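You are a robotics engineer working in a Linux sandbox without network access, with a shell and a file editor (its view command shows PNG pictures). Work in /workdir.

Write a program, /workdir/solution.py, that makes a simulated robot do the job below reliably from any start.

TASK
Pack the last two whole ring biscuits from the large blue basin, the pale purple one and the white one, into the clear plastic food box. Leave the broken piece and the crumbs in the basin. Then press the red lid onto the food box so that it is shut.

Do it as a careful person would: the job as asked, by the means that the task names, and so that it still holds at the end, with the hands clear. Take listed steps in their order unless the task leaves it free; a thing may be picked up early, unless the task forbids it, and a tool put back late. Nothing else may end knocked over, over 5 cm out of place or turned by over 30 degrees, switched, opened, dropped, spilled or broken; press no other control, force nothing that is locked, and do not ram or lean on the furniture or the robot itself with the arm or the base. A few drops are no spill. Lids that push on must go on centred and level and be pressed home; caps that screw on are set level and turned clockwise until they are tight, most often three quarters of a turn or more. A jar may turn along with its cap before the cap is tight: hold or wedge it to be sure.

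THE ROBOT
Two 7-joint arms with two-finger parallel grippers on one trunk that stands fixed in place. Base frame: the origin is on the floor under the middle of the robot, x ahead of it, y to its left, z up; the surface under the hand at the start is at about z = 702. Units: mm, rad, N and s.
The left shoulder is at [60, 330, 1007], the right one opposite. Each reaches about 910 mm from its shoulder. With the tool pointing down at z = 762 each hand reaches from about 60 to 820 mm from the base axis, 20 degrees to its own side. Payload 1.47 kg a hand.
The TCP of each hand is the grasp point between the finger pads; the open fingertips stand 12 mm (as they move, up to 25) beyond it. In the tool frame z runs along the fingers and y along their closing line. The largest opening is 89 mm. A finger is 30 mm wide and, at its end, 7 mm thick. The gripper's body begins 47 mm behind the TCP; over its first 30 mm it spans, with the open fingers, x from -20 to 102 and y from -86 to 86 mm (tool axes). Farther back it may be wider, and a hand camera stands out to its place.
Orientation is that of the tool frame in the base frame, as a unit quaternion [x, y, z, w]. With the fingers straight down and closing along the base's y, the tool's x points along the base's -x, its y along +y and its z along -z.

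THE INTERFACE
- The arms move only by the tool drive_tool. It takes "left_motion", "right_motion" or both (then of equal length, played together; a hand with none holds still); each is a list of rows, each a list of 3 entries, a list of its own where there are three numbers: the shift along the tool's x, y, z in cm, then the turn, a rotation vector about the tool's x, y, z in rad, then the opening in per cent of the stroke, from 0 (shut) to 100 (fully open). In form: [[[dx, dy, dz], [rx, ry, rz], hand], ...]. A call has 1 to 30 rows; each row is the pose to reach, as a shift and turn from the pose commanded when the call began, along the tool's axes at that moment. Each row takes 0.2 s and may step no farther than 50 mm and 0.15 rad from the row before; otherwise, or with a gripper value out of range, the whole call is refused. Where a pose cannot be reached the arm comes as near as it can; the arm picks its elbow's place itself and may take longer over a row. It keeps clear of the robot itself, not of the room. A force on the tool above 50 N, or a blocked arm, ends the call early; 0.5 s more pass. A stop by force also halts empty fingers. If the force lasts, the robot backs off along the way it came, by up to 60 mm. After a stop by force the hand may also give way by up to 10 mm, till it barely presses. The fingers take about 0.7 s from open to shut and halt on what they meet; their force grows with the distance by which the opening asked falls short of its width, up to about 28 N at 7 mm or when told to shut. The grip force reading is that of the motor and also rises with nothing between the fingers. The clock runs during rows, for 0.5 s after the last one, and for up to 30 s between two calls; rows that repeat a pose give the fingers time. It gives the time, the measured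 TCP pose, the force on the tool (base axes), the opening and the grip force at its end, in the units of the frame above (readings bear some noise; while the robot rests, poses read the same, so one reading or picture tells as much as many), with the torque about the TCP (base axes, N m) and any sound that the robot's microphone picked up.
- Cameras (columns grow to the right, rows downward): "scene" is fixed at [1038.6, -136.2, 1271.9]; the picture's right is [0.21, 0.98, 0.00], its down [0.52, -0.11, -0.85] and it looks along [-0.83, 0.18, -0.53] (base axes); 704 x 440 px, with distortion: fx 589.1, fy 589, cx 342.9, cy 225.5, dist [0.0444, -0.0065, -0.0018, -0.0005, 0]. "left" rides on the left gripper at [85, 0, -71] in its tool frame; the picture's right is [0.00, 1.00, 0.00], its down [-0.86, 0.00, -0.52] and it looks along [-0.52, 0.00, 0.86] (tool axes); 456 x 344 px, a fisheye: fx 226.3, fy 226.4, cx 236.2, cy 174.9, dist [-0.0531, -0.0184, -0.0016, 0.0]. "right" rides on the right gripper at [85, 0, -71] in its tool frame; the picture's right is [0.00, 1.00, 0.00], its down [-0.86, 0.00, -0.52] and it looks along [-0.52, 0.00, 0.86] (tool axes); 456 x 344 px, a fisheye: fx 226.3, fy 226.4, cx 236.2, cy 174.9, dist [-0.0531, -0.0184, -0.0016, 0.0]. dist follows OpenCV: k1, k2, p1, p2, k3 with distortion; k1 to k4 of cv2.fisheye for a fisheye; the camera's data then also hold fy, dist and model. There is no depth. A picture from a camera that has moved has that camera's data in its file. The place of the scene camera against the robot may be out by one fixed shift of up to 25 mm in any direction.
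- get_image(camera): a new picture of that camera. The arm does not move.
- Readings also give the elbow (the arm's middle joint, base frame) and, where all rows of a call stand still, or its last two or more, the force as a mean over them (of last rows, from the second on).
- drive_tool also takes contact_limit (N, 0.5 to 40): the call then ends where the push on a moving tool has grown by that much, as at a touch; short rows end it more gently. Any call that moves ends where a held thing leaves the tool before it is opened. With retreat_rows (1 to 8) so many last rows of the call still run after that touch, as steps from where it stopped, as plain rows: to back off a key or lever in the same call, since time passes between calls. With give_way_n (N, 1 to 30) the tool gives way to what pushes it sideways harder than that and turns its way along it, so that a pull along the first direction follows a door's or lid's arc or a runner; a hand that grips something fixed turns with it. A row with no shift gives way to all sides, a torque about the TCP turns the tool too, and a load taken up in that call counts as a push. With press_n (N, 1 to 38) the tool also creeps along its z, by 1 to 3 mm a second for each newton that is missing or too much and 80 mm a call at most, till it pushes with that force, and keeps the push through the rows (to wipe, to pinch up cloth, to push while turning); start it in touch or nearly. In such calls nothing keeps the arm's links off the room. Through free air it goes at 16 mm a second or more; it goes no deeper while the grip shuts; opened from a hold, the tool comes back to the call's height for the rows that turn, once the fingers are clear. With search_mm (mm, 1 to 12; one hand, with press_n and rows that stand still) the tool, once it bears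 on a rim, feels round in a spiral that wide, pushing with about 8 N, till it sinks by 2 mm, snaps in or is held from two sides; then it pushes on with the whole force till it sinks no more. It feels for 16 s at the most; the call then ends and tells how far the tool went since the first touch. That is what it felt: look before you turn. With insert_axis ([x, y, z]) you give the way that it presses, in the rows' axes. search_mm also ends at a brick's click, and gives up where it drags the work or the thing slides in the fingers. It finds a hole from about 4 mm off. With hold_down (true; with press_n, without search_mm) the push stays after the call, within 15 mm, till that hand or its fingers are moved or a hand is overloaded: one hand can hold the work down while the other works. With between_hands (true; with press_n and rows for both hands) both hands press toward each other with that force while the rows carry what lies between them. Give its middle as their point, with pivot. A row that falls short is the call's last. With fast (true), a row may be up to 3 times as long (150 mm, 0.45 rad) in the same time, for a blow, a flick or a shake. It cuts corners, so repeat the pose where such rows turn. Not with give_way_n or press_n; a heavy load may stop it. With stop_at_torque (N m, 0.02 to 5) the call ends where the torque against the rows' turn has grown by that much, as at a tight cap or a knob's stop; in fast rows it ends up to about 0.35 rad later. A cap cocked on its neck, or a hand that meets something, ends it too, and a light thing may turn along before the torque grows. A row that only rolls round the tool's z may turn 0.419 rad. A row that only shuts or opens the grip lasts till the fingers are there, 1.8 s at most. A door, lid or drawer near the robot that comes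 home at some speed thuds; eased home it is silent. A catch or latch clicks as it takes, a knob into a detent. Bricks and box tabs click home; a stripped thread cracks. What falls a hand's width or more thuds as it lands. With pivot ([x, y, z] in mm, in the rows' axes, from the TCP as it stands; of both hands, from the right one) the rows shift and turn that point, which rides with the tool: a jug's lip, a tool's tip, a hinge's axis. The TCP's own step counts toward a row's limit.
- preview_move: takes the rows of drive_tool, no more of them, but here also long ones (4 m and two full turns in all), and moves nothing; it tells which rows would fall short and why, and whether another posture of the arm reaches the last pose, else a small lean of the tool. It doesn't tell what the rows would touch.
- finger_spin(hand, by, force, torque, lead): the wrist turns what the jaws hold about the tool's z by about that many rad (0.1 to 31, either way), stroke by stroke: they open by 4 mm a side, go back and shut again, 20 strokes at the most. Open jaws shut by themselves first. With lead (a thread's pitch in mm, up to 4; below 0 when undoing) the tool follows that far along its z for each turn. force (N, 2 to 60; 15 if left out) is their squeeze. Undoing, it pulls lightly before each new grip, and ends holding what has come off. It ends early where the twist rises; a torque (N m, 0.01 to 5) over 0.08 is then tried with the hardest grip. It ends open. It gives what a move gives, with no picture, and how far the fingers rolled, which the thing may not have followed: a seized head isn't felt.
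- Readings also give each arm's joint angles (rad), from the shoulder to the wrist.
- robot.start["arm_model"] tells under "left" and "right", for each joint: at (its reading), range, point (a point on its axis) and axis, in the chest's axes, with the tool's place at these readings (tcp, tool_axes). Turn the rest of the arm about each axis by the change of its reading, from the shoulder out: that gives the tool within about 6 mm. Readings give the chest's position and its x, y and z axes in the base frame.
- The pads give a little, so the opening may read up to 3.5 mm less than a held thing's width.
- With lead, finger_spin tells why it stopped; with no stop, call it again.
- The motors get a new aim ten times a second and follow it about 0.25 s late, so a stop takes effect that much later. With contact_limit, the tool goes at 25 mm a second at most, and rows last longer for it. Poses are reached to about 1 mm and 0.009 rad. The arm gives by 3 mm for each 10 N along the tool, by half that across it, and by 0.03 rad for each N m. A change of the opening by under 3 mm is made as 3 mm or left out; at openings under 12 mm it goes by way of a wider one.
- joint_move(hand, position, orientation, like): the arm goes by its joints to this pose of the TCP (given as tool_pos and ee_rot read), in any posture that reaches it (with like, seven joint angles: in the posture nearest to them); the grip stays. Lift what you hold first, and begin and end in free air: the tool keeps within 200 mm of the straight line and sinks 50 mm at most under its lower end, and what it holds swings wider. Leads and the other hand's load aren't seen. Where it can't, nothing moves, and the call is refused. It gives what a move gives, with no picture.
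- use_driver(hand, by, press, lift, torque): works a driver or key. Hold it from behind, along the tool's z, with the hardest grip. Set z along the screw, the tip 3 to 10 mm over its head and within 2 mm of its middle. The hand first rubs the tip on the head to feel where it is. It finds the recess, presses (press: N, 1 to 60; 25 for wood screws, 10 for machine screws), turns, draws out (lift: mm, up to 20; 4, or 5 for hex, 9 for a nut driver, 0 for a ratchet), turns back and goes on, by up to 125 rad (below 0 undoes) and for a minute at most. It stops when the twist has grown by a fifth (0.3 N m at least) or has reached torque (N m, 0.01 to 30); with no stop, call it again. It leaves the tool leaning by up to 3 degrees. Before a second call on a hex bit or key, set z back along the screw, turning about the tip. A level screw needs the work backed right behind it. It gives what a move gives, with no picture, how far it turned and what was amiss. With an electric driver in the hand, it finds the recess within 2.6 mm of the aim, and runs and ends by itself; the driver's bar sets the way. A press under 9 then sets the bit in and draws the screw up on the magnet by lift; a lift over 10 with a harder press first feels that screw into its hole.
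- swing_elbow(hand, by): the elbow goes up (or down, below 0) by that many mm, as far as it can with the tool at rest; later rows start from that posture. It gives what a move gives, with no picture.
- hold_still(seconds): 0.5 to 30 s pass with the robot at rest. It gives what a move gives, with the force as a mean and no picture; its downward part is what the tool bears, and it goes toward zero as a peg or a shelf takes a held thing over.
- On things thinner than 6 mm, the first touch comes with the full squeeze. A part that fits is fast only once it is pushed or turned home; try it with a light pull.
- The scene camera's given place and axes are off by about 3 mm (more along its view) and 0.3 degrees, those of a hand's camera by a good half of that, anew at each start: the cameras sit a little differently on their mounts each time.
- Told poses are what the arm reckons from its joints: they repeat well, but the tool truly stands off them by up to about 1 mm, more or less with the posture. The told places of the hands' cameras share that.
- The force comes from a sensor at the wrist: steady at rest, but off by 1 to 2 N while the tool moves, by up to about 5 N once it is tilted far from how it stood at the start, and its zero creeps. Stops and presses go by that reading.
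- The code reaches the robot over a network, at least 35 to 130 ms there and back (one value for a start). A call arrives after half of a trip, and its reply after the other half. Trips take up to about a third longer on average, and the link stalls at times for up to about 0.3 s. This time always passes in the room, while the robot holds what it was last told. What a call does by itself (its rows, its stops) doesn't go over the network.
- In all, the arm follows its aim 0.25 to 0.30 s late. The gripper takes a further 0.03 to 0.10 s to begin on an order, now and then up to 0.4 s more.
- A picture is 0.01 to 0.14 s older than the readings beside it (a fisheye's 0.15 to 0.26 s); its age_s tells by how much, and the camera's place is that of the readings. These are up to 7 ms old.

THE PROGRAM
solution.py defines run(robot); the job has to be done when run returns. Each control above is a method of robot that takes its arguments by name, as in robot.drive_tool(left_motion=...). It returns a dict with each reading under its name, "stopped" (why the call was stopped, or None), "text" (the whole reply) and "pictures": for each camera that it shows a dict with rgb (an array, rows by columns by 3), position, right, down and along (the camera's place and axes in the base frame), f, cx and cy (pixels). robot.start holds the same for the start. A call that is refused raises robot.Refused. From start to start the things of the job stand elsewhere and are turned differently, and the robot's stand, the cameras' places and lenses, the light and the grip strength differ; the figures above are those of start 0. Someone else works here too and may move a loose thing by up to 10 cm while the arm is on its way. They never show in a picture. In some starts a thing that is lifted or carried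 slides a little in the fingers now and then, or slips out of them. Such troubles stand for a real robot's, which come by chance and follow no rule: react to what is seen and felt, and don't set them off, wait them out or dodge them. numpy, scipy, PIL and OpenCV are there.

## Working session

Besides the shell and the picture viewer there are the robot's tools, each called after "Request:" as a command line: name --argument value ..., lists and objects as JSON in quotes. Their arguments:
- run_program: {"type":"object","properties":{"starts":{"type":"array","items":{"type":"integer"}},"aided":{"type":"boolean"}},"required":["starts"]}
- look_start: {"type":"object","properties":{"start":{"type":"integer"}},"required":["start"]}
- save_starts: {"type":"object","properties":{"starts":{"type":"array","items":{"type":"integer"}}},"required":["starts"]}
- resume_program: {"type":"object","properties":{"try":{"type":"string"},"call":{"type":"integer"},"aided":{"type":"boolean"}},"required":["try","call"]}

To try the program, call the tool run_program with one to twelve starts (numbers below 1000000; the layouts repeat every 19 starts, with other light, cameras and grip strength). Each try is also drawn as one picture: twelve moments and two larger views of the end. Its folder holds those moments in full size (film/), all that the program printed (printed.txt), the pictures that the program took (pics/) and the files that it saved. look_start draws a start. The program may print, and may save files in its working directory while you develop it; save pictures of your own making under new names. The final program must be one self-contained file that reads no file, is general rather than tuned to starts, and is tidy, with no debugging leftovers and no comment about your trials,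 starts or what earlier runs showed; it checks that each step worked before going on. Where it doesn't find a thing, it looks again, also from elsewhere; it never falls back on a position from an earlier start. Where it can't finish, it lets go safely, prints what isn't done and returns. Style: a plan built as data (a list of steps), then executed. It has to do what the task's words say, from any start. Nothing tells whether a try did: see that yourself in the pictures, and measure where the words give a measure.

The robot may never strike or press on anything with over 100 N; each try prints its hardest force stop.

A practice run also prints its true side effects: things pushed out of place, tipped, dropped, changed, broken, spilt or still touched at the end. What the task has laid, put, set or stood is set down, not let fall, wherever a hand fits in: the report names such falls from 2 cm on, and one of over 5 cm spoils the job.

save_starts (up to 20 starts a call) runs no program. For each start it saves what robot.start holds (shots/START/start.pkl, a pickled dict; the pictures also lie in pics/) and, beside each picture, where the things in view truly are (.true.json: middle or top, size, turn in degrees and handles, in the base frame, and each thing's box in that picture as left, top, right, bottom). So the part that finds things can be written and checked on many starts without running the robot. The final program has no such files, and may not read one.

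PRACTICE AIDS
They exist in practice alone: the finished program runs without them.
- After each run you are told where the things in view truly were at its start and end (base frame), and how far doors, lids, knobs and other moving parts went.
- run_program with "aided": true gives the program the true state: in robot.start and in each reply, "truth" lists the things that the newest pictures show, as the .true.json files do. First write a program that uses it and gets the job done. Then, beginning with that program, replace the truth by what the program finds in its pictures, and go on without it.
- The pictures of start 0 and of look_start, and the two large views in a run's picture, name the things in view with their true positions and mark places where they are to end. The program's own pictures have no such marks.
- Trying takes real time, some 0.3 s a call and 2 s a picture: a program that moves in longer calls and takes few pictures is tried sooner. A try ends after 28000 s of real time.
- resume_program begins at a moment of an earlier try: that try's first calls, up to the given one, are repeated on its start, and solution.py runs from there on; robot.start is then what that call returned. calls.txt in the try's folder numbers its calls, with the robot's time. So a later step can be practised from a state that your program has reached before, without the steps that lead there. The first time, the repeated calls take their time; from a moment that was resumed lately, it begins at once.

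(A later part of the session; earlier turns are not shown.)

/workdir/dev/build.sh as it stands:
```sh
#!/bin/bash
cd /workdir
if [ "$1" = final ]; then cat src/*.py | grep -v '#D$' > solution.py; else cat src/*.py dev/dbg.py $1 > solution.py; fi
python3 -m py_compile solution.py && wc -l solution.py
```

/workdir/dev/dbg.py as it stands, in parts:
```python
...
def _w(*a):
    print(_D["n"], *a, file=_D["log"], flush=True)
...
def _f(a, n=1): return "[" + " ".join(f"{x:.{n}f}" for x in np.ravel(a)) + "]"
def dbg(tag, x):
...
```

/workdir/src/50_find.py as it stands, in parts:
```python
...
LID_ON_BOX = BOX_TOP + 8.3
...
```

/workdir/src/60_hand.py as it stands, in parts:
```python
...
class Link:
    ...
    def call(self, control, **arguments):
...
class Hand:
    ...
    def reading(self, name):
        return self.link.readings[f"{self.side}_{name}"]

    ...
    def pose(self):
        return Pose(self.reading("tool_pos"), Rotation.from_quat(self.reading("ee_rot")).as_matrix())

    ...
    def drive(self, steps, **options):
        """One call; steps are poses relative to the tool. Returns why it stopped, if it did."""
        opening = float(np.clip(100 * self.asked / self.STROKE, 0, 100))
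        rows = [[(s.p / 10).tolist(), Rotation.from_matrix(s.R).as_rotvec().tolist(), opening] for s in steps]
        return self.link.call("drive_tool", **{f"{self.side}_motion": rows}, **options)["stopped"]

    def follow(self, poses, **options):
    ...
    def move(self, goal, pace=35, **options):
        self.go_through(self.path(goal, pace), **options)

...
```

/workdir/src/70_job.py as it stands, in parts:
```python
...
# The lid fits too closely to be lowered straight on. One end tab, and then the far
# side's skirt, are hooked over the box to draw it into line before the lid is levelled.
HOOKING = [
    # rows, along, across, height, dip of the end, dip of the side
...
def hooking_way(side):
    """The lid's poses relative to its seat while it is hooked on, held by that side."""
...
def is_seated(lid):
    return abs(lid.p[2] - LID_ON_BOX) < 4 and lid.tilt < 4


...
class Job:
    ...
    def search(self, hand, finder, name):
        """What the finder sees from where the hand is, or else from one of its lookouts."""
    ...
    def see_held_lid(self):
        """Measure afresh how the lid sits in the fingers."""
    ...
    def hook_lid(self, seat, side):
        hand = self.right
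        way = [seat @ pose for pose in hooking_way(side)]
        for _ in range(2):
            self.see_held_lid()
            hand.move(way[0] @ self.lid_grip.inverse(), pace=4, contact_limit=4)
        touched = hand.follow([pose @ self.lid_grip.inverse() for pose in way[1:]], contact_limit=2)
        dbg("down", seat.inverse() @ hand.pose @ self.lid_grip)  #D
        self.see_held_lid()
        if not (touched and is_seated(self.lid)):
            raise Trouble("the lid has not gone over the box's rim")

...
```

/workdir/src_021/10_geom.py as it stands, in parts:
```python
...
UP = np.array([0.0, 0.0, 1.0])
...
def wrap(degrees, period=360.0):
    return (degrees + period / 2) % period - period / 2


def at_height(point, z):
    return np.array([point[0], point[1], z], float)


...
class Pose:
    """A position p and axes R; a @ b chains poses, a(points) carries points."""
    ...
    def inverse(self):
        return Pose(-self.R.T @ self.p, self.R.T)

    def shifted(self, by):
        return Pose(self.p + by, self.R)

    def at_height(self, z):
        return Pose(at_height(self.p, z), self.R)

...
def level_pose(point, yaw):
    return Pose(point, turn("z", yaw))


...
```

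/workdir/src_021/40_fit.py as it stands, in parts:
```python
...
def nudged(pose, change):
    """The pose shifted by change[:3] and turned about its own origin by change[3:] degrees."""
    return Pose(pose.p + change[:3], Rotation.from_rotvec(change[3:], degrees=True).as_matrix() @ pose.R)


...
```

```bash
cd /workdir && cat dev/x_seat.py; sed -n 112,126p runs/029_start18/calls.txt | cut -c1-400; ls runs/029_start18 | head -50
```

```text
def tr(job, name="lid"):
    r = job.link.call("get_image", camera="scene")
    t = {t["name"]: t for t in r["truth"]}
    job.tb = t["food box"]
    return " ".join(f"{n[:3]} {_f(t[n]['centre'],0)} y{t[n]['yaw']} t{t[n]['tilt']}" for n in ("lid", "food box") if n in t)

HOOKING = [  # rows, along, across, height, end dip, side dip
    (0, 5, 5, 28, 4, 0),
    (7, 5, 5, 18, 4, 0),
    (6, -4, 5, 18, 4, 0),
    (6, -5, 5, 14, 0, 3),
    (2, -3.6, 5, 14, 0, 3),
    (6, -3.6, 5, 11, 0, 10),
    (5, -3.6, -2, 11, 0, 10),
    (3, -3.6, -3, 8, 0, 7),
    (2, -2.4, -3.4, 7, 0, 6),
    (2, -4.8, -3.8, 6, 0, 5),
    (2, -2.4, -4.2, 5, 0, 4),
    (2, -4.8, -4.6, 4, 0, 3),
    (2, -2.4, -5.0, 3, 0, 2),
    (2, -3.6, -5.0, 2, 0, 0),
    (7, -3.6, -5.0, -4, 0, 0),
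]

def hooking_way(side):
    table = np.array(HOOKING, float)
    ends = np.cumsum(table[:, 0])
    poses = []
    for row in range(int(ends[-1]) + 1):
        along, across, height, end_dip, side_dip = (np.interp(row, ends, column) for column in table.T[1:])
        poses.append(Pose((along, -side * across, height - 17), turn("y", end_dip) @ turn("x", side * side_dip)) @ Pose(17 * UP))
    return poses

def run(robot):
    robot.start.setdefault("arm_model", {"left": {"point": [[60,330,1007]]}, "right": {"point": [[60,-330,1007]]}})
    job = Job(robot)
    hand = job.right
    hand.asked = 0
    hand.mount = nudged(Pose(), np.array([-0.1, 2.9, 0.4, -0.19, 0.01, 0.01]))
    job.box = level_pose((432.4, 98.3, 763), -6.2)
    held = hand.pose.inverse() @ level_pose((432.9, 98.8, 792.2), -6.4)
    seat = job.box.at_height(LID_ON_BOX + 2)
    side = -1
    for n, (dx, dy, dyaw) in enumerate(OFFSETS):
        held = job.lid_in_hand(held)
        aim = seat @ level_pose((dx, dy, 0), dyaw)
        way = [aim @ p @ held.inverse() for p in hooking_way(side)]
        hand.move(way[0], pace=4, contact_limit=4)
        res = hand.follow(way[1:], contact_limit=2)
        down = hand.pose @ held
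        dbg(f"== {dx} {dy} {dyaw} {str(res)[:18]} down", aim.inverse() @ down)
        _w("   ", tr(job), _f(hand.reading("contact_force")))
        if down.p[2] < seat.p[2] + 3:
            seat = level_pose(at_height(down((0, 0.5, 0)), seat.p[2]), down.yaw)
        else:
            seat = level_pose(at_height(job.tb["centre"], seat.p[2]), job.tb["yaw"])
        hand.move(hand.pose.at_height((aim.shifted(28 * UP) @ held.inverse()).p[2]), pace=4)
OFFSETS = [(0, 0, 0), (2, 2, 0), (-2, 2, 0.7), (2, -2, -0.7), (-2, -2, 0), (3,3,1.2), (1,3,-1.2), (1.4, 1, 0), (-1.4, 1, 0)]
112 187.8 s drive_tool
113 189.0 s drive_tool
114 194.2 s drive_tool
115 195.2 s hold_still
116 195.3 s get_image
117 196.9 s drive_tool
118 198.0 s hold_still
119 198.0 s get_image
120 199.1 s drive_tool
121 205.7 s drive_tool
122 208.6 s drive_tool
123 209.7 s hold_still
124 209.7 s get_image
125 214.3 s drive_tool
126 220.9 s drive_tool
calls.txt
film
film.png
log.txt
pics
printed.txt
solution.py
v004.pkl
v006.pkl
v010.pkl
v013.pkl
v016.pkl
v019.pkl
v024.pkl
v027.pkl
v030.pkl
v033.pkl
v036.pkl
v039.pkl
v043.pkl
v054.pkl
v062.pkl
v065.pkl
v068.pkl
v071.pkl
v075.pkl
v086.pkl
v094.pkl
v099.pkl
v102.pkl
v105.pkl
v109.pkl
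v116.pkl
v119.pkl
v124.pkl
v132.pkl
v135.pkl
v138.pkl
v141.pkl
v145.pkl
v152.pkl
v155.pkl
v160.pkl
v168.pkl
v171.pkl
v174.pkl
v177.pkl
v181.pkl
v188.pkl
v191.pkl
```

```bash
cd /workdir && grep mount runs/029_start18/log.txt runs/029_start10/log.txt | cut -c1-170; cat > dev/x_seat2.py <<'EOF'

def tr(job, name="lid"):
    r = job.link.call("get_image", camera="scene")
    t = {t["name"]: t for t in r["truth"]}
    job.tb = t["food box"]
    return " ".join(f"{n[:3]} {_f(t[n]['centre'],0)} y{t[n]['yaw']} t{t[n]['tilt']}" for n in ("lid", "food box") if n in t)

def _run(robot):
    robot.start.setdefault("arm_model", {"left": {"point": [[60,330,1007]]}, "right": {"point": [[60,-330,1007]]}})
    job = Job(robot)
    hand = job.right
    hand.asked = 0
    hand.mount = nudged(Pose(), np.array(MOUNT))
    job.box = level_pose((451.6, 62.3, 763), -10.6)
    job.lid_grip = hand.pose.inverse() @ level_pose((458.2, 66.5, 799.4), -10.6)
    seat = job.box.at_height(LID_ON_BOX)
    side = -1
    for n, mode in enumerate(["rows", "rows", 4, 4, 4]):
        job.see_held_lid(); held = job.lid_grip
        way = [seat @ p @ held.inverse() for p in hooking_way(side)]
        hand.move(way[0], pace=4, contact_limit=4)
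        if mode == "rows":
            f0 = np.array(hand.reading("contact_force"))
            res = hand.follow(way[1:31], contact_limit=2)
            for k in range(31, len(way)):
                hand.drive([way[k-1].inverse() @ way[k]])
                f = np.array(hand.reading("contact_force")) - f0
                rel = seat.inverse() @ hand.pose @ held
                _w("   row", k, _f((seat.inverse() @ way[k] @ held).p), _f(rel.p), f"{rel.tilt:.1f}", _f(f))
                if abs(f[2]) > 4: break
        else:
            res = hand.follow(way[1:], contact_limit=mode)
        down = hand.pose @ held
        dbg(f"== {mode} {str(res)[:18]} down", seat.inverse() @ down)
        job.see_held_lid()
        _w("   ", tr(job), _f(hand.reading("contact_force")))
        if is_seated(job.lid):
            seat = level_pose(at_height(job.lid((0, 0.5, 0)), seat.p[2]), job.lid.yaw)
        else:
            seat = level_pose(at_height(job.tb["centre"], seat.p[2]), wrap(job.tb["yaw"], 180) - 0.4)
        hand.move(hand.pose.at_height((seat.shifted(28 * UP) @ held.inverse()).p[2]), pace=4)
EOF
python3 - <<'EOF'
import re
l=[x for x in open('/workdir/runs/029_start18/log.txt') if 'mount' in x][0]
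m=re.search(r"mount \[(.*?)\] \[(.*?)\]",l)
open('/workdir/dev/x_seat2.py','a').write("MOUNT = %s\n"%[float(v) for v in (m.group(1)+" "+m.group(2)).split()])
EOF
dev/build.sh dev/x_seat2.py
```

```text
runs/029_start18/log.txt:19 box [451.6 62.4 763.0] yaw -10.5 tilt 0.0 s0.94 v1.00 mount [1.6 0.3 -3.6] [-0.06 0.01 -0.00] | T [452 63 732] 170 t0
runs/029_start18/log.txt:30 box [452.1 63.4 763.0] yaw -10.4 tilt 0.0 s0.95 v1.00 mount [-0.2 1.5 -1.6] [-0.03 0.07 0.05] | T [452 63 732] 170 t0
runs/029_start10/log.txt:19 box [544.9 26.3 763.0] yaw -0.9 tilt 0.0 s0.94 v1.00 mount [-1.0 0.7 1.8] [0.04 -0.03 -0.00] | T [545 25 732] -1 t0
runs/029_start10/log.txt:30 box [544.5 24.9 763.0] yaw -1.0 tilt 0.0 s0.94 v1.00 mount [1.2 2.1 -0.0] [-0.16 0.13 0.07] | T [545 25 732] -1 t0
1171 solution.py
```

Request:
resume_program --try "029_start18" --call 119 --aided true

```text
start 18: the program ran to its end; ended at 306 s after 79 calls; force stops 0; side effects: food box/cap is still touched; picture: runs/030_start18/film.png
truly, at the start (base frame, mm): ring biscuit middle [595.0, 260.0, 712.0], turned -90.0 degrees; food box middle [452.0, 63.0, 732.0], turned 170.0 degrees; ring biscuit middle [535.0, 250.0, 711.0], turned -90.0 degrees; lid middle [550.0, -130.0, 720.0], turned -90.0 degrees; large serving basin middle [550.0, 260.0, 743.0], turned -90.0 degrees; icing crumb middle [486.0, 309.0, 708.0], turned -92.0 degrees; broken biscuit middle [498.0, 292.0, 709.0], turned -92.0 degrees; icing crumb middle [495.0, 265.0, 707.0], turned -92.0 degrees; icing crumb middle [502.0, 310.0, 708.0], turned -93.0 degrees
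truly, at the end (base frame, mm): ring biscuit middle [457.0, 34.0, 713.0], turned 170.0 degrees; food box middle [433.0, 41.0, 732.0], turned 170.0 degrees; ring biscuit middle [410.0, 44.0, 712.0], turned -89.0 degrees; lid middle [434.0, 41.0, 790.0], turned -10.0 degrees; large serving basin middle [550.0, 260.0, 743.0], turned -90.0 degrees; icing crumb middle [486.0, 309.0, 708.0], turned -92.0 degrees; icing crumb middle [502.0, 310.0, 708.0], turned -93.0 degrees; icing crumb middle [495.0, 265.0, 707.0], turned -92.0 degrees; broken biscuit middle [498.0, 292.0, 709.0], turned -92.0 degrees
```

```bash
cd /workdir && grep -v MOVED $(ls -d runs/* | tail -1)/log.txt | cut -c1-150
```

```text
2 lid [458.4 66.7 799.3] yaw -10.6 tilt 3.8 s1.00 v0.72  | T [458 66 791] -10 t4
5    row 31 [-3.6 2.4 10.7] [-2.6 1.9 11.0] 9.8 [0.9 0.0 -0.6]
6    row 32 [-3.6 1.0 10.7] [-2.9 1.1 11.0] 9.8 [0.5 0.1 -0.2]
7    row 33 [-3.6 0.3 9.8] [-3.0 -0.0 10.5] 8.7 [0.5 0.0 -0.5]
8    row 34 [-3.6 -0.3 8.8] [-3.1 -0.6 8.8] 7.8 [0.5 -0.2 -0.2]
9    row 35 [-3.6 -0.9 7.9] [-2.7 -0.8 8.6] 6.8 [0.5 -0.4 -0.7]
10    row 36 [-3.0 -1.3 7.4] [-2.6 -1.2 7.6] 6.3 [0.4 -0.3 -0.5]
11    row 37 [-2.4 -1.6 6.9] [-2.3 -1.3 7.0] 5.9 [0.6 -0.4 0.0]
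12    row 38 [-3.6 -2.0 6.4] [-3.9 -2.4 7.0] 5.4 [0.6 -0.4 -0.5]
13    row 39 [-4.8 -2.3 5.9] [-4.3 -2.0 6.4] 4.9 [0.5 -0.3 -0.3]
14    row 40 [-3.6 -2.7 5.4] [-3.5 -3.4 5.6] 4.5 [0.5 -0.1 -0.3]
15    row 41 [-2.4 -3.0 5.0] [-2.4 -3.2 4.8] 3.9 [0.2 -0.5 -0.3]
16    row 42 [-3.6 -3.4 4.5] [-3.3 -3.8 4.5] 3.4 [0.3 -0.1 -0.4]
17    row 43 [-4.8 -3.7 4.0] [-4.2 -3.9 4.5] 2.8 [0.5 -0.3 -0.4]
18    row 44 [-3.6 -4.1 3.5] [-3.2 -3.9 3.7] 2.3 [0.2 0.2 -0.6]
19    row 45 [-2.4 -4.4 3.0] [-2.1 -4.2 2.6] 1.9 [0.1 -0.4 -0.4]
20    row 46 [-3.0 -4.7 2.5] [-2.0 -5.0 2.4] 0.9 [0.5 -0.4 -0.6]
21    row 47 [-3.6 -5.0 2.0] [-3.7 -5.0 2.2] 0.3 [0.2 -0.4 -0.2]
22    row 48 [-3.6 -5.0 1.1] [-3.2 -5.5 1.2] 0.3 [0.5 -0.4 -0.8]
23    row 49 [-3.6 -5.0 0.2] [-3.0 -5.7 0.6] 0.2 [0.5 -0.5 0.6]
24    row 50 [-3.6 -5.0 -0.7] [-3.0 -5.0 0.6] 0.2 [0.2 -0.8 1.7]
25    row 51 [-3.6 -5.0 -1.6] [-2.9 -4.9 0.2] 0.2 [-0.2 -0.5 3.2]
26    row 52 [-3.6 -5.0 -2.4] [-2.9 -4.7 0.0] 0.3 [-0.6 -0.8 3.7]
27    row 53 [-3.6 -5.0 -3.3] [-2.7 -4.5 -0.3] 0.5 [-0.9 -1.3 5.0]
27 == rows None down [-2.7 -4.5 -0.3] yaw 0.2 tilt 0.5 
29 lid [448.6 58.1 771.1] yaw -10.5 tilt 1.2 s1.00 v0.72  | T [449 58 762] -10 t1
30     lid [449 58 762] y-10.0 t1 foo [448 58 732] y170.0 t0 [-1.2 -0.6 4.9]
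33 lid [448.4 57.9 797.2] yaw -10.5 tilt 0.9 s1.00 v0.73  | T [449 58 788] -10 t1
36    row 31 [-3.6 2.4 10.7] [-3.4 2.4 10.6] 9.9 [0.1 0.0 0.2]
37    row 32 [-3.6 1.0 10.7] [-3.7 0.4 10.5] 9.8 [0.1 0.3 0.1]
38    row 33 [-3.6 0.3 9.8] [-3.1 -0.2 10.0] 8.8 [-0.2 -0.2 -0.2]
39    row 34 [-3.6 -0.3 8.8] [-3.6 -1.1 8.6] 7.9 [-0.2 0.4 0.1]
40    row 35 [-3.6 -0.9 7.9] [-3.5 -1.2 7.7] 7.2 [-0.3 0.1 0.1]
41    row 36 [-3.0 -1.3 7.4] [-2.8 -1.9 7.1] 6.8 [-0.5 0.3 0.1]
42    row 37 [-2.4 -1.6 6.9] [-1.3 -2.8 6.2] 6.1 [-0.1 -0.1 0.5]
43    row 38 [-3.6 -2.0 6.4] [-2.8 -2.8 6.6] 5.5 [0.5 0.0 0.0]
44    row 39 [-4.8 -2.3 5.9] [-4.1 -2.5 6.7] 4.8 [0.9 0.5 1.9]
45    row 40 [-3.6 -2.7 5.4] [-3.3 -3.3 6.8] 4.2 [-0.3 -0.1 1.9]
46    row 41 [-2.4 -3.0 5.0] [-3.0 -3.3 6.6] 4.1 [-1.2 0.6 4.0]
47    row 42 [-3.6 -3.4 4.5] [-3.3 -3.4 6.4] 3.5 [-0.5 0.6 4.0]
48    row 43 [-4.8 -3.7 4.0] [-3.3 -3.9 6.9] 2.5 [0.4 0.0 5.2]
48 == rows None down [-3.3 -3.9 6.9] yaw 0.4 tilt 2.5 
50 lid [444.9 55.3 779.0] yaw -10.2 tilt 2.0 s1.00 v0.72  | T [445 55 770] -10 t1
51     lid [445 55 770] y-10.0 t1 foo [445 54 732] y170.0 t0 [-0.2 0.1 5.2]
54 lid [443.8 55.3 795.3] yaw -10.2 tilt 1.7 s1.00 v0.72  | T [444 55 786] -10 t1
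57 == 4 stopped in row 22  down [-2.6 -4.7 0.5] yaw -0.1 tilt 0.3 
59 lid [441.4 49.6 771.3] yaw -10.5 tilt 0.4 s0.99 v0.71  | T [442 50 763] -10 t0
60     lid [442 50 763] y-10.0 t0 foo [442 49 732] y170.0 t0 [-0.3 -0.2 1.0]
63 lid [440.6 49.5 799.0] yaw -10.4 tilt 0.1 s1.00 v0.72  | T [441 49 790] -10 t0
66 == 4 stopped in row 23  down [-3.1 -5.4 0.3] yaw 0.1 tilt 0.3 
68 lid [437.4 45.3 771.3] yaw -10.4 tilt 0.3 s0.97 v0.72  | T [438 45 763] -10 t0
69     lid [438 45 763] y-10.0 t0 foo [438 45 732] y170.0 t0 [-0.1 -0.1 0.9]
72 lid [437.4 45.8 799.2] yaw -10.5 tilt 0.3 s1.00 v0.72  | T [438 46 790] -10 t0
75 == 4 stopped in row 23  down [-2.8 -4.9 0.2] yaw -0.1 tilt 0.4 
77 lid [434.1 41.3 772.1] yaw -10.4 tilt 0.3 s0.96 v0.72  | T [434 41 763] -10 t1
78     lid [434 41 763] y-10.0 t1 foo [434 41 732] y170.0 t0 [-0.5 -0.2 0.6]
```

```bash
cd /workdir && python3 - <<'EOF'
s=open('dev/x_seat2.py').read()
a=s.index("    for n, mode in"); b=s.index("MOUNT =")
s=s[:a]+'''    global HOOKING
    for n, (name, (dx, dy, dyaw, dz)) in enumerate(TRIALS):
        HOOKING = VAR[name]
        job.see_held_lid(); held = job.lid_grip
        aim = seat @ level_pose((dx, dy, dz), dyaw)
        way = [aim @ p @ held.inverse() for p in hooking_way(side)]
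        hand.move(way[0], pace=4, contact_limit=4)
        res = hand.follow(way[1:], contact_limit=2.5)
        down = hand.pose @ held
        dbg(f"== {name} {dx} {dy} {dyaw} {dz} {str(res)[11:18]} down", aim.inverse() @ down)
        if down.p[2] < LID_ON_BOX + 3:
            seat = level_pose(at_height(down((0, 0.3, 0)), seat.p[2]), down.yaw)
        else:
            _w("   FAIL", tr(job))
            seat = level_pose(at_height(job.tb["centre"], seat.p[2]), wrap(job.tb["yaw"], 180))
        hand.move(hand.pose.at_height((seat.shifted(28 * UP) @ held.inverse()).p[2]), pace=4)
H0 = list(HOOKING)
VAR = {"0": H0,
 "A": H0[:8] + [(8, -3.6, -9.0, 3.5, 0, 2.5), (2, -3.6, -9.5, 2, 0, 0), (9, -3.6, -9.5, -6, 0, 0)],
 "D": [(0, 5, 5, 28, 4, 0), (7, 5, 5, 18, 4, 0), (6, -4, 5, 18, 4, 0), (6, -5.5, 5, 14, 0, 3), (6, -6, 5, 12, -2.5, 9),
       (5, -6, -2.5, 12, -2.5, 9), (3, -3.5, -3, 11.5, -2.5, 8.5), (10, 1.5, -9, 3.5, -0.5, 2), (2, 1.5, -9, 2, 0, 0), (9, 1.5, -9, -6, 0, 0)],
}
OFFS = [(0, 0, 0, 0), (2, 2, 0, 1), (-2, 2, 0.7, -1), (2, -2, -0.7, -1), (-2, -2, 0, 1), (3,3,1.2, 0), (1,3,-1.2, 0), (1.4, 1, 0, 1.5), (-1.4, 1, 0, -1.5), (0, 2, 0, 0), (0, 2, 0.5, 0), (0, 2, -0.5, 0)]
TRIALS = [(WHICH, o) for o in OFFS]
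'''+s[b:]
open('dev/x_seat3.py','w').write(s)
EOF
sed 's/WHICH/"D"/' dev/x_seat3.py > dev/x_tmp.py; dev/build.sh dev/x_tmp.py
```

```text
1171 solution.py
```

Request:
resume_program --try "029_start18" --call 119 --aided true

```text
start 18: the program ran to its end; ended at 394 s after 73 calls; force stops 0; side effects: food box was pushed out of place; food box/cap is still touched; picture: runs/031_start18/film.png
truly, at the start (base frame, mm): ring biscuit middle [595.0, 260.0, 712.0], turned -90.0 degrees; food box middle [452.0, 63.0, 732.0], turned 170.0 degrees; ring biscuit middle [535.0, 250.0, 711.0], turned -90.0 degrees; lid middle [550.0, -130.0, 720.0], turned -90.0 degrees; large serving basin middle [550.0, 260.0, 743.0], turned -90.0 degrees; icing crumb middle [486.0, 309.0, 708.0], turned -92.0 degrees; broken biscuit middle [498.0, 292.0, 709.0], turned -92.0 degrees; icing crumb middle [495.0, 265.0, 707.0], turned -92.0 degrees; icing crumb middle [502.0, 310.0, 708.0], turned -93.0 degrees
truly, at the end (base frame, mm): ring biscuit middle [483.0, -34.0, 713.0], turned 171.0 degrees; food box middle [458.0, -27.0, 732.0], turned 170.0 degrees; ring biscuit middle [435.0, -24.0, 712.0], turned -89.0 degrees; lid middle [458.0, -27.0, 791.0], turned -10.0 degrees; large serving basin middle [550.0, 260.0, 743.0], turned -90.0 degrees; icing crumb middle [486.0, 309.0, 708.0], turned -92.0 degrees; icing crumb middle [502.0, 310.0, 708.0], turned -93.0 degrees; broken biscuit middle [498.0, 292.0, 709.0], turned -92.0 degrees; icing crumb middle [495.0, 265.0, 707.0], turned -92.0 degrees
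```

```bash
cd /workdir && grep -E "==|FAIL|TROUBLE|STOP" $(ls -d runs/* | tail -1)/log.txt | cut -c1-150; sed 's/WHICH/"A"/' dev/x_seat3.py > dev/x_tmp.py; dev/build.sh dev/x_tmp.py
```

```text
5 == D 0 0 0 0 row 20  down [1.6 -8.3 0.8] yaw 0.0 tilt 0.1 
11 == D 2 2 0 1 row 21  down [2.0 -8.4 -1.0] yaw 0.2 tilt 0.3 
17 == D -2 2 0.7 -1 row 20  down [1.3 -9.0 1.1] yaw 0.3 tilt 0.3 
23 == D 2 -2 -0.7 -1 row 19  down [1.4 -9.1 0.7] yaw 0.2 tilt 0.5 
29 == D -2 -2 0 1 row 22  down [1.7 -8.9 -1.1] yaw 0.0 tilt 0.2 
35 == D 3 3 1.2 0 row 21  down [2.4 -8.8 0.6] yaw -0.2 tilt 0.1 
41 == D 1 3 -1.2 0 row 10  down [-2.1 -4.4 7.8] yaw -0.2 tilt 5.0 
42    FAIL lid [455 11 771] y-10.0 t4 foo [455 9 732] y170.0 t0
48 == D 1.4 1 0 1.5 row 22  down [2.3 -9.2 -1.7] yaw -0.1 tilt 0.6 
54 == D -1.4 1 0 -1.5 row 19  down [1.5 -8.8 1.4] yaw 0.2 tilt 0.3 
60 == D 0 2 0 0 row 20  down [2.1 -9.0 0.3] yaw -0.2 tilt 0.1 
66 == D 0 2 0.5 0 row 19  down [1.6 -8.7 -0.1] yaw 0.0 tilt 0.2 
72 == D 0 2 -0.5 0 row 20  down [1.9 -8.3 0.2] yaw 0.1 tilt 0.3 
1171 solution.py
```

Request:
resume_program --try "029_start18" --call 119 --aided true

```text
start 18: the program ran to its end; ended at 395 s after 72 calls; force stops 0; side effects: food box was pushed out of place; food box/cap is still touched; picture: runs/032_start18/film.png
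truly, at the start (base frame, mm): ring biscuit middle [595.0, 260.0, 712.0], turned -90.0 degrees; food box middle [452.0, 63.0, 732.0], turned 170.0 degrees; ring biscuit middle [535.0, 250.0, 711.0], turned -90.0 degrees; lid middle [550.0, -130.0, 720.0], turned -90.0 degrees; large serving basin middle [550.0, 260.0, 743.0], turned -90.0 degrees; icing crumb middle [486.0, 309.0, 708.0], turned -92.0 degrees; broken biscuit middle [498.0, 292.0, 709.0], turned -92.0 degrees; icing crumb middle [495.0, 265.0, 707.0], turned -92.0 degrees; icing crumb middle [502.0, 310.0, 708.0], turned -93.0 degrees
truly, at the end (base frame, mm): ring biscuit middle [425.0, -35.0, 713.0], turned 171.0 degrees; food box middle [400.0, -29.0, 732.0], turned 171.0 degrees; ring biscuit middle [377.0, -26.0, 712.0], turned -89.0 degrees; lid middle [400.0, -29.0, 791.0], turned -9.0 degrees; large serving basin middle [550.0, 260.0, 743.0], turned -90.0 degrees; icing crumb middle [486.0, 309.0, 708.0], turned -92.0 degrees; icing crumb middle [502.0, 310.0, 708.0], turned -93.0 degrees; broken biscuit middle [498.0, 292.0, 709.0], turned -92.0 degrees; icing crumb middle [495.0, 265.0, 707.0], turned -92.0 degrees
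```

```bash
cd /workdir && grep -E "==|FAIL|TROUBLE|STOP" $(ls -d runs/* | tail -1)/log.txt | cut -c1-150
```

```text
5 == A 0 0 0 0 row 20  down [-3.6 -8.9 1.0] yaw -0.1 tilt 0.3 
11 == A 2 2 0 1 row 20  down [-3.7 -9.7 -0.7] yaw 0.1 tilt 0.2 
17 == A -2 2 0.7 -1 row 20  down [-2.6 -9.5 1.3] yaw 0.0 tilt 0.1 
23 == A 2 -2 -0.7 -1 row 18  down [-3.5 -9.6 2.0] yaw 0.4 tilt 0.2 
29 == A -2 -2 0 1 row 22  down [-3.5 -9.5 -0.5] yaw -0.0 tilt 0.4 
35 == A 3 3 1.2 0 row 21  down [-2.9 -10.5 0.9] yaw 0.2 tilt 0.3 
41 == A 1 3 -1.2 0 row 19  down [-2.8 -10.6 0.7] yaw -0.1 tilt 0.3 
47 == A 1.4 1 0 1.5 row 22  down [-3.7 -9.6 -0.9] yaw 0.2 tilt 0.1 
53 == A -1.4 1 0 -1.5 row 17  down [-3.2 -9.2 2.2] yaw 0.3 tilt 0.5 
59 == A 0 2 0 0 row 20  down [-3.0 -9.8 -0.4] yaw -0.2 tilt 0.2 
65 == A 0 2 0.5 0 row 19  down [-3.3 -9.6 0.0] yaw 0.1 tilt 0.5 
71 == A 0 2 -0.5 0 row 20  down [-2.6 -9.1 -0.0] yaw 0.0 tilt 0.2 
```

```bash
cd /workdir && python3 - <<'EOF'
J="src/70_job.py"
s=open(J).read()
a=s.index("    (2, -2.4, -3.4, 7, 0, 6),"); b=s.index("]\n\n\ndef hooking_way")
s=s[:a]+'''    (8, -3.6, -9.0, 3.5, 0, 2.5),
    (2, -3.6, -9.5, 3, 0, 0),
    (8, 0.0, 0.0, 3, 0, 0),
    (10, 0.0, 0.0, -6, 0, 0),
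'''+s[b:]
s=s.replace('''# side's skirt, are hooked over the box to draw it into line before the lid is levelled.
''','''# side's skirt, are hooked over the box and keep drawing it into line while the lid is
# levelled. Then the box is slid back to its place and the lid is lowered onto it.
''').replace("for pose in way[1:]], contact_limit=2)","for pose in way[1:]], contact_limit=2.5)")
open(J,"w").write(s)
s=open('dev/x_seat3.py').read().replace("WHICH",'"0"').replace("(451.6, 62.3, 763), -10.6","(544.9, 26.3, 763), -0.8").replace("(458.2, 66.5, 799.4), -10.6","(551.2, 31.3, 799.2), -0.9")
s=s[:s.index("MOUNT =")]+"MOUNT = [-1.0, 0.7, 1.8, 0.04, -0.03, 0]\nTRIALS = TRIALS + [('0', (0,0,0,0))]*6\n"
open('dev/x_tmp.py','w').write(s)
EOF
dev/build.sh dev/x_tmp.py
```

```text
1170 solution.py
```

Request:
resume_program --try "029_start10" --call 119 --aided true

```text
start 10: the program ran to its end; ended at 533 s after 108 calls; force stops 0; side effects: food box/cap is still touched; picture: runs/033_start10/film.png
truly, at the start (base frame, mm): ring biscuit middle [595.0, 260.0, 712.0], turned -90.0 degrees; food box middle [545.0, 25.0, 732.0], turned -1.0 degrees; ring biscuit middle [535.0, 250.0, 711.0], turned -90.0 degrees; lid middle [550.0, -130.0, 720.0], turned -90.0 degrees; large serving basin middle [550.0, 260.0, 743.0], turned -90.0 degrees; icing crumb middle [495.0, 265.0, 707.0], turned -92.0 degrees; icing crumb middle [486.0, 309.0, 708.0], turned -92.0 degrees; broken biscuit middle [498.0, 292.0, 709.0], turned -92.0 degrees
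truly, at the end (base frame, mm): ring biscuit middle [584.0, 45.0, 713.0], turned -31.0 degrees; food box middle [555.0, 47.0, 732.0], turned 0.0 degrees; ring biscuit middle [531.0, 45.0, 712.0], turned -79.0 degrees; lid middle [555.0, 47.0, 791.0], turned 0.0 degrees; large serving basin middle [550.0, 260.0, 743.0], turned -90.0 degrees; icing crumb middle [495.0, 265.0, 707.0], turned -92.0 degrees; icing crumb middle [486.0, 309.0, 708.0], turned -92.0 degrees; broken biscuit middle [498.0, 292.0, 709.0], turned -92.0 degrees; taped biscuit carton middle [856.0, 261.0, 822.0], turned -88.0 degrees
```

```bash
cd /workdir && grep -E "==|FAIL|TROUBLE|STOP" $(ls -d runs/* | tail -1)/log.txt | cut -c1-150; dev/build.sh
```

```text
5 == 0 0 0 0 0 row 29  down [-0.3 0.3 0.2] yaw 0.1 tilt 0.1 
11 == 0 2 2 0 1 row 30  down [0.6 -0.3 -0.2] yaw 0.0 tilt 0.1 
17 == 0 -2 2 0.7 -1 row 29  down [1.0 -0.2 1.3] yaw 0.1 tilt 0.0 
23 == 0 2 -2 -0.7 -1 row 28  down [0.7 -0.1 1.4] yaw -0.2 tilt 0.2 
29 == 0 -2 -2 0 1 row 30  down [-0.1 0.0 -0.6] yaw 0.1 tilt 0.1 
35 == 0 3 3 1.2 0 row 30  down [0.3 0.3 -0.1] yaw 0.2 tilt 0.2 
41 == 0 1 3 -1.2 0 row 30  down [0.1 0.5 0.1] yaw 0.0 tilt 0.4 
47 == 0 1.4 1 0 1.5 row 30  down [0.6 0.8 -1.2] yaw 0.0 tilt 0.4 
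53 == 0 -1.4 1 0 -1.5 row 27  down [0.6 0.1 1.9] yaw 0.1 tilt 0.1 
59 == 0 0 2 0 0 row 29  down [0.7 0.4 0.5] yaw -0.2 tilt 0.2 
65 == 0 0 2 0.5 0 row 29  down [0.9 0.0 0.5] yaw -0.1 tilt 0.1 
71 == 0 0 2 -0.5 0 row 30  down [1.0 0.0 -0.2] yaw 0.2 tilt 0.2 
77 == 0 0 0 0 0 row 30  down [-0.1 0.3 0.1] yaw 0.0 tilt 0.2 
83 == 0 0 0 0 0 row 29  down [0.5 0.1 0.5] yaw -0.1 tilt 0.2 
89 == 0 0 0 0 0 row 28  down [0.4 1.0 0.1] yaw 0.0 tilt 0.2 
95 == 0 0 0 0 0 row 29  down [-0.6 0.2 0.4] yaw 0.1 tilt 0.3 
101 == 0 0 0 0 0 row 30  down [0.2 -0.2 0.0] yaw -0.0 tilt 0.2 
107 == 0 0 0 0 0 row 30  down [-0.6 0.4 0.4] yaw 0.1 tilt 0.2 
1127 solution.py
```

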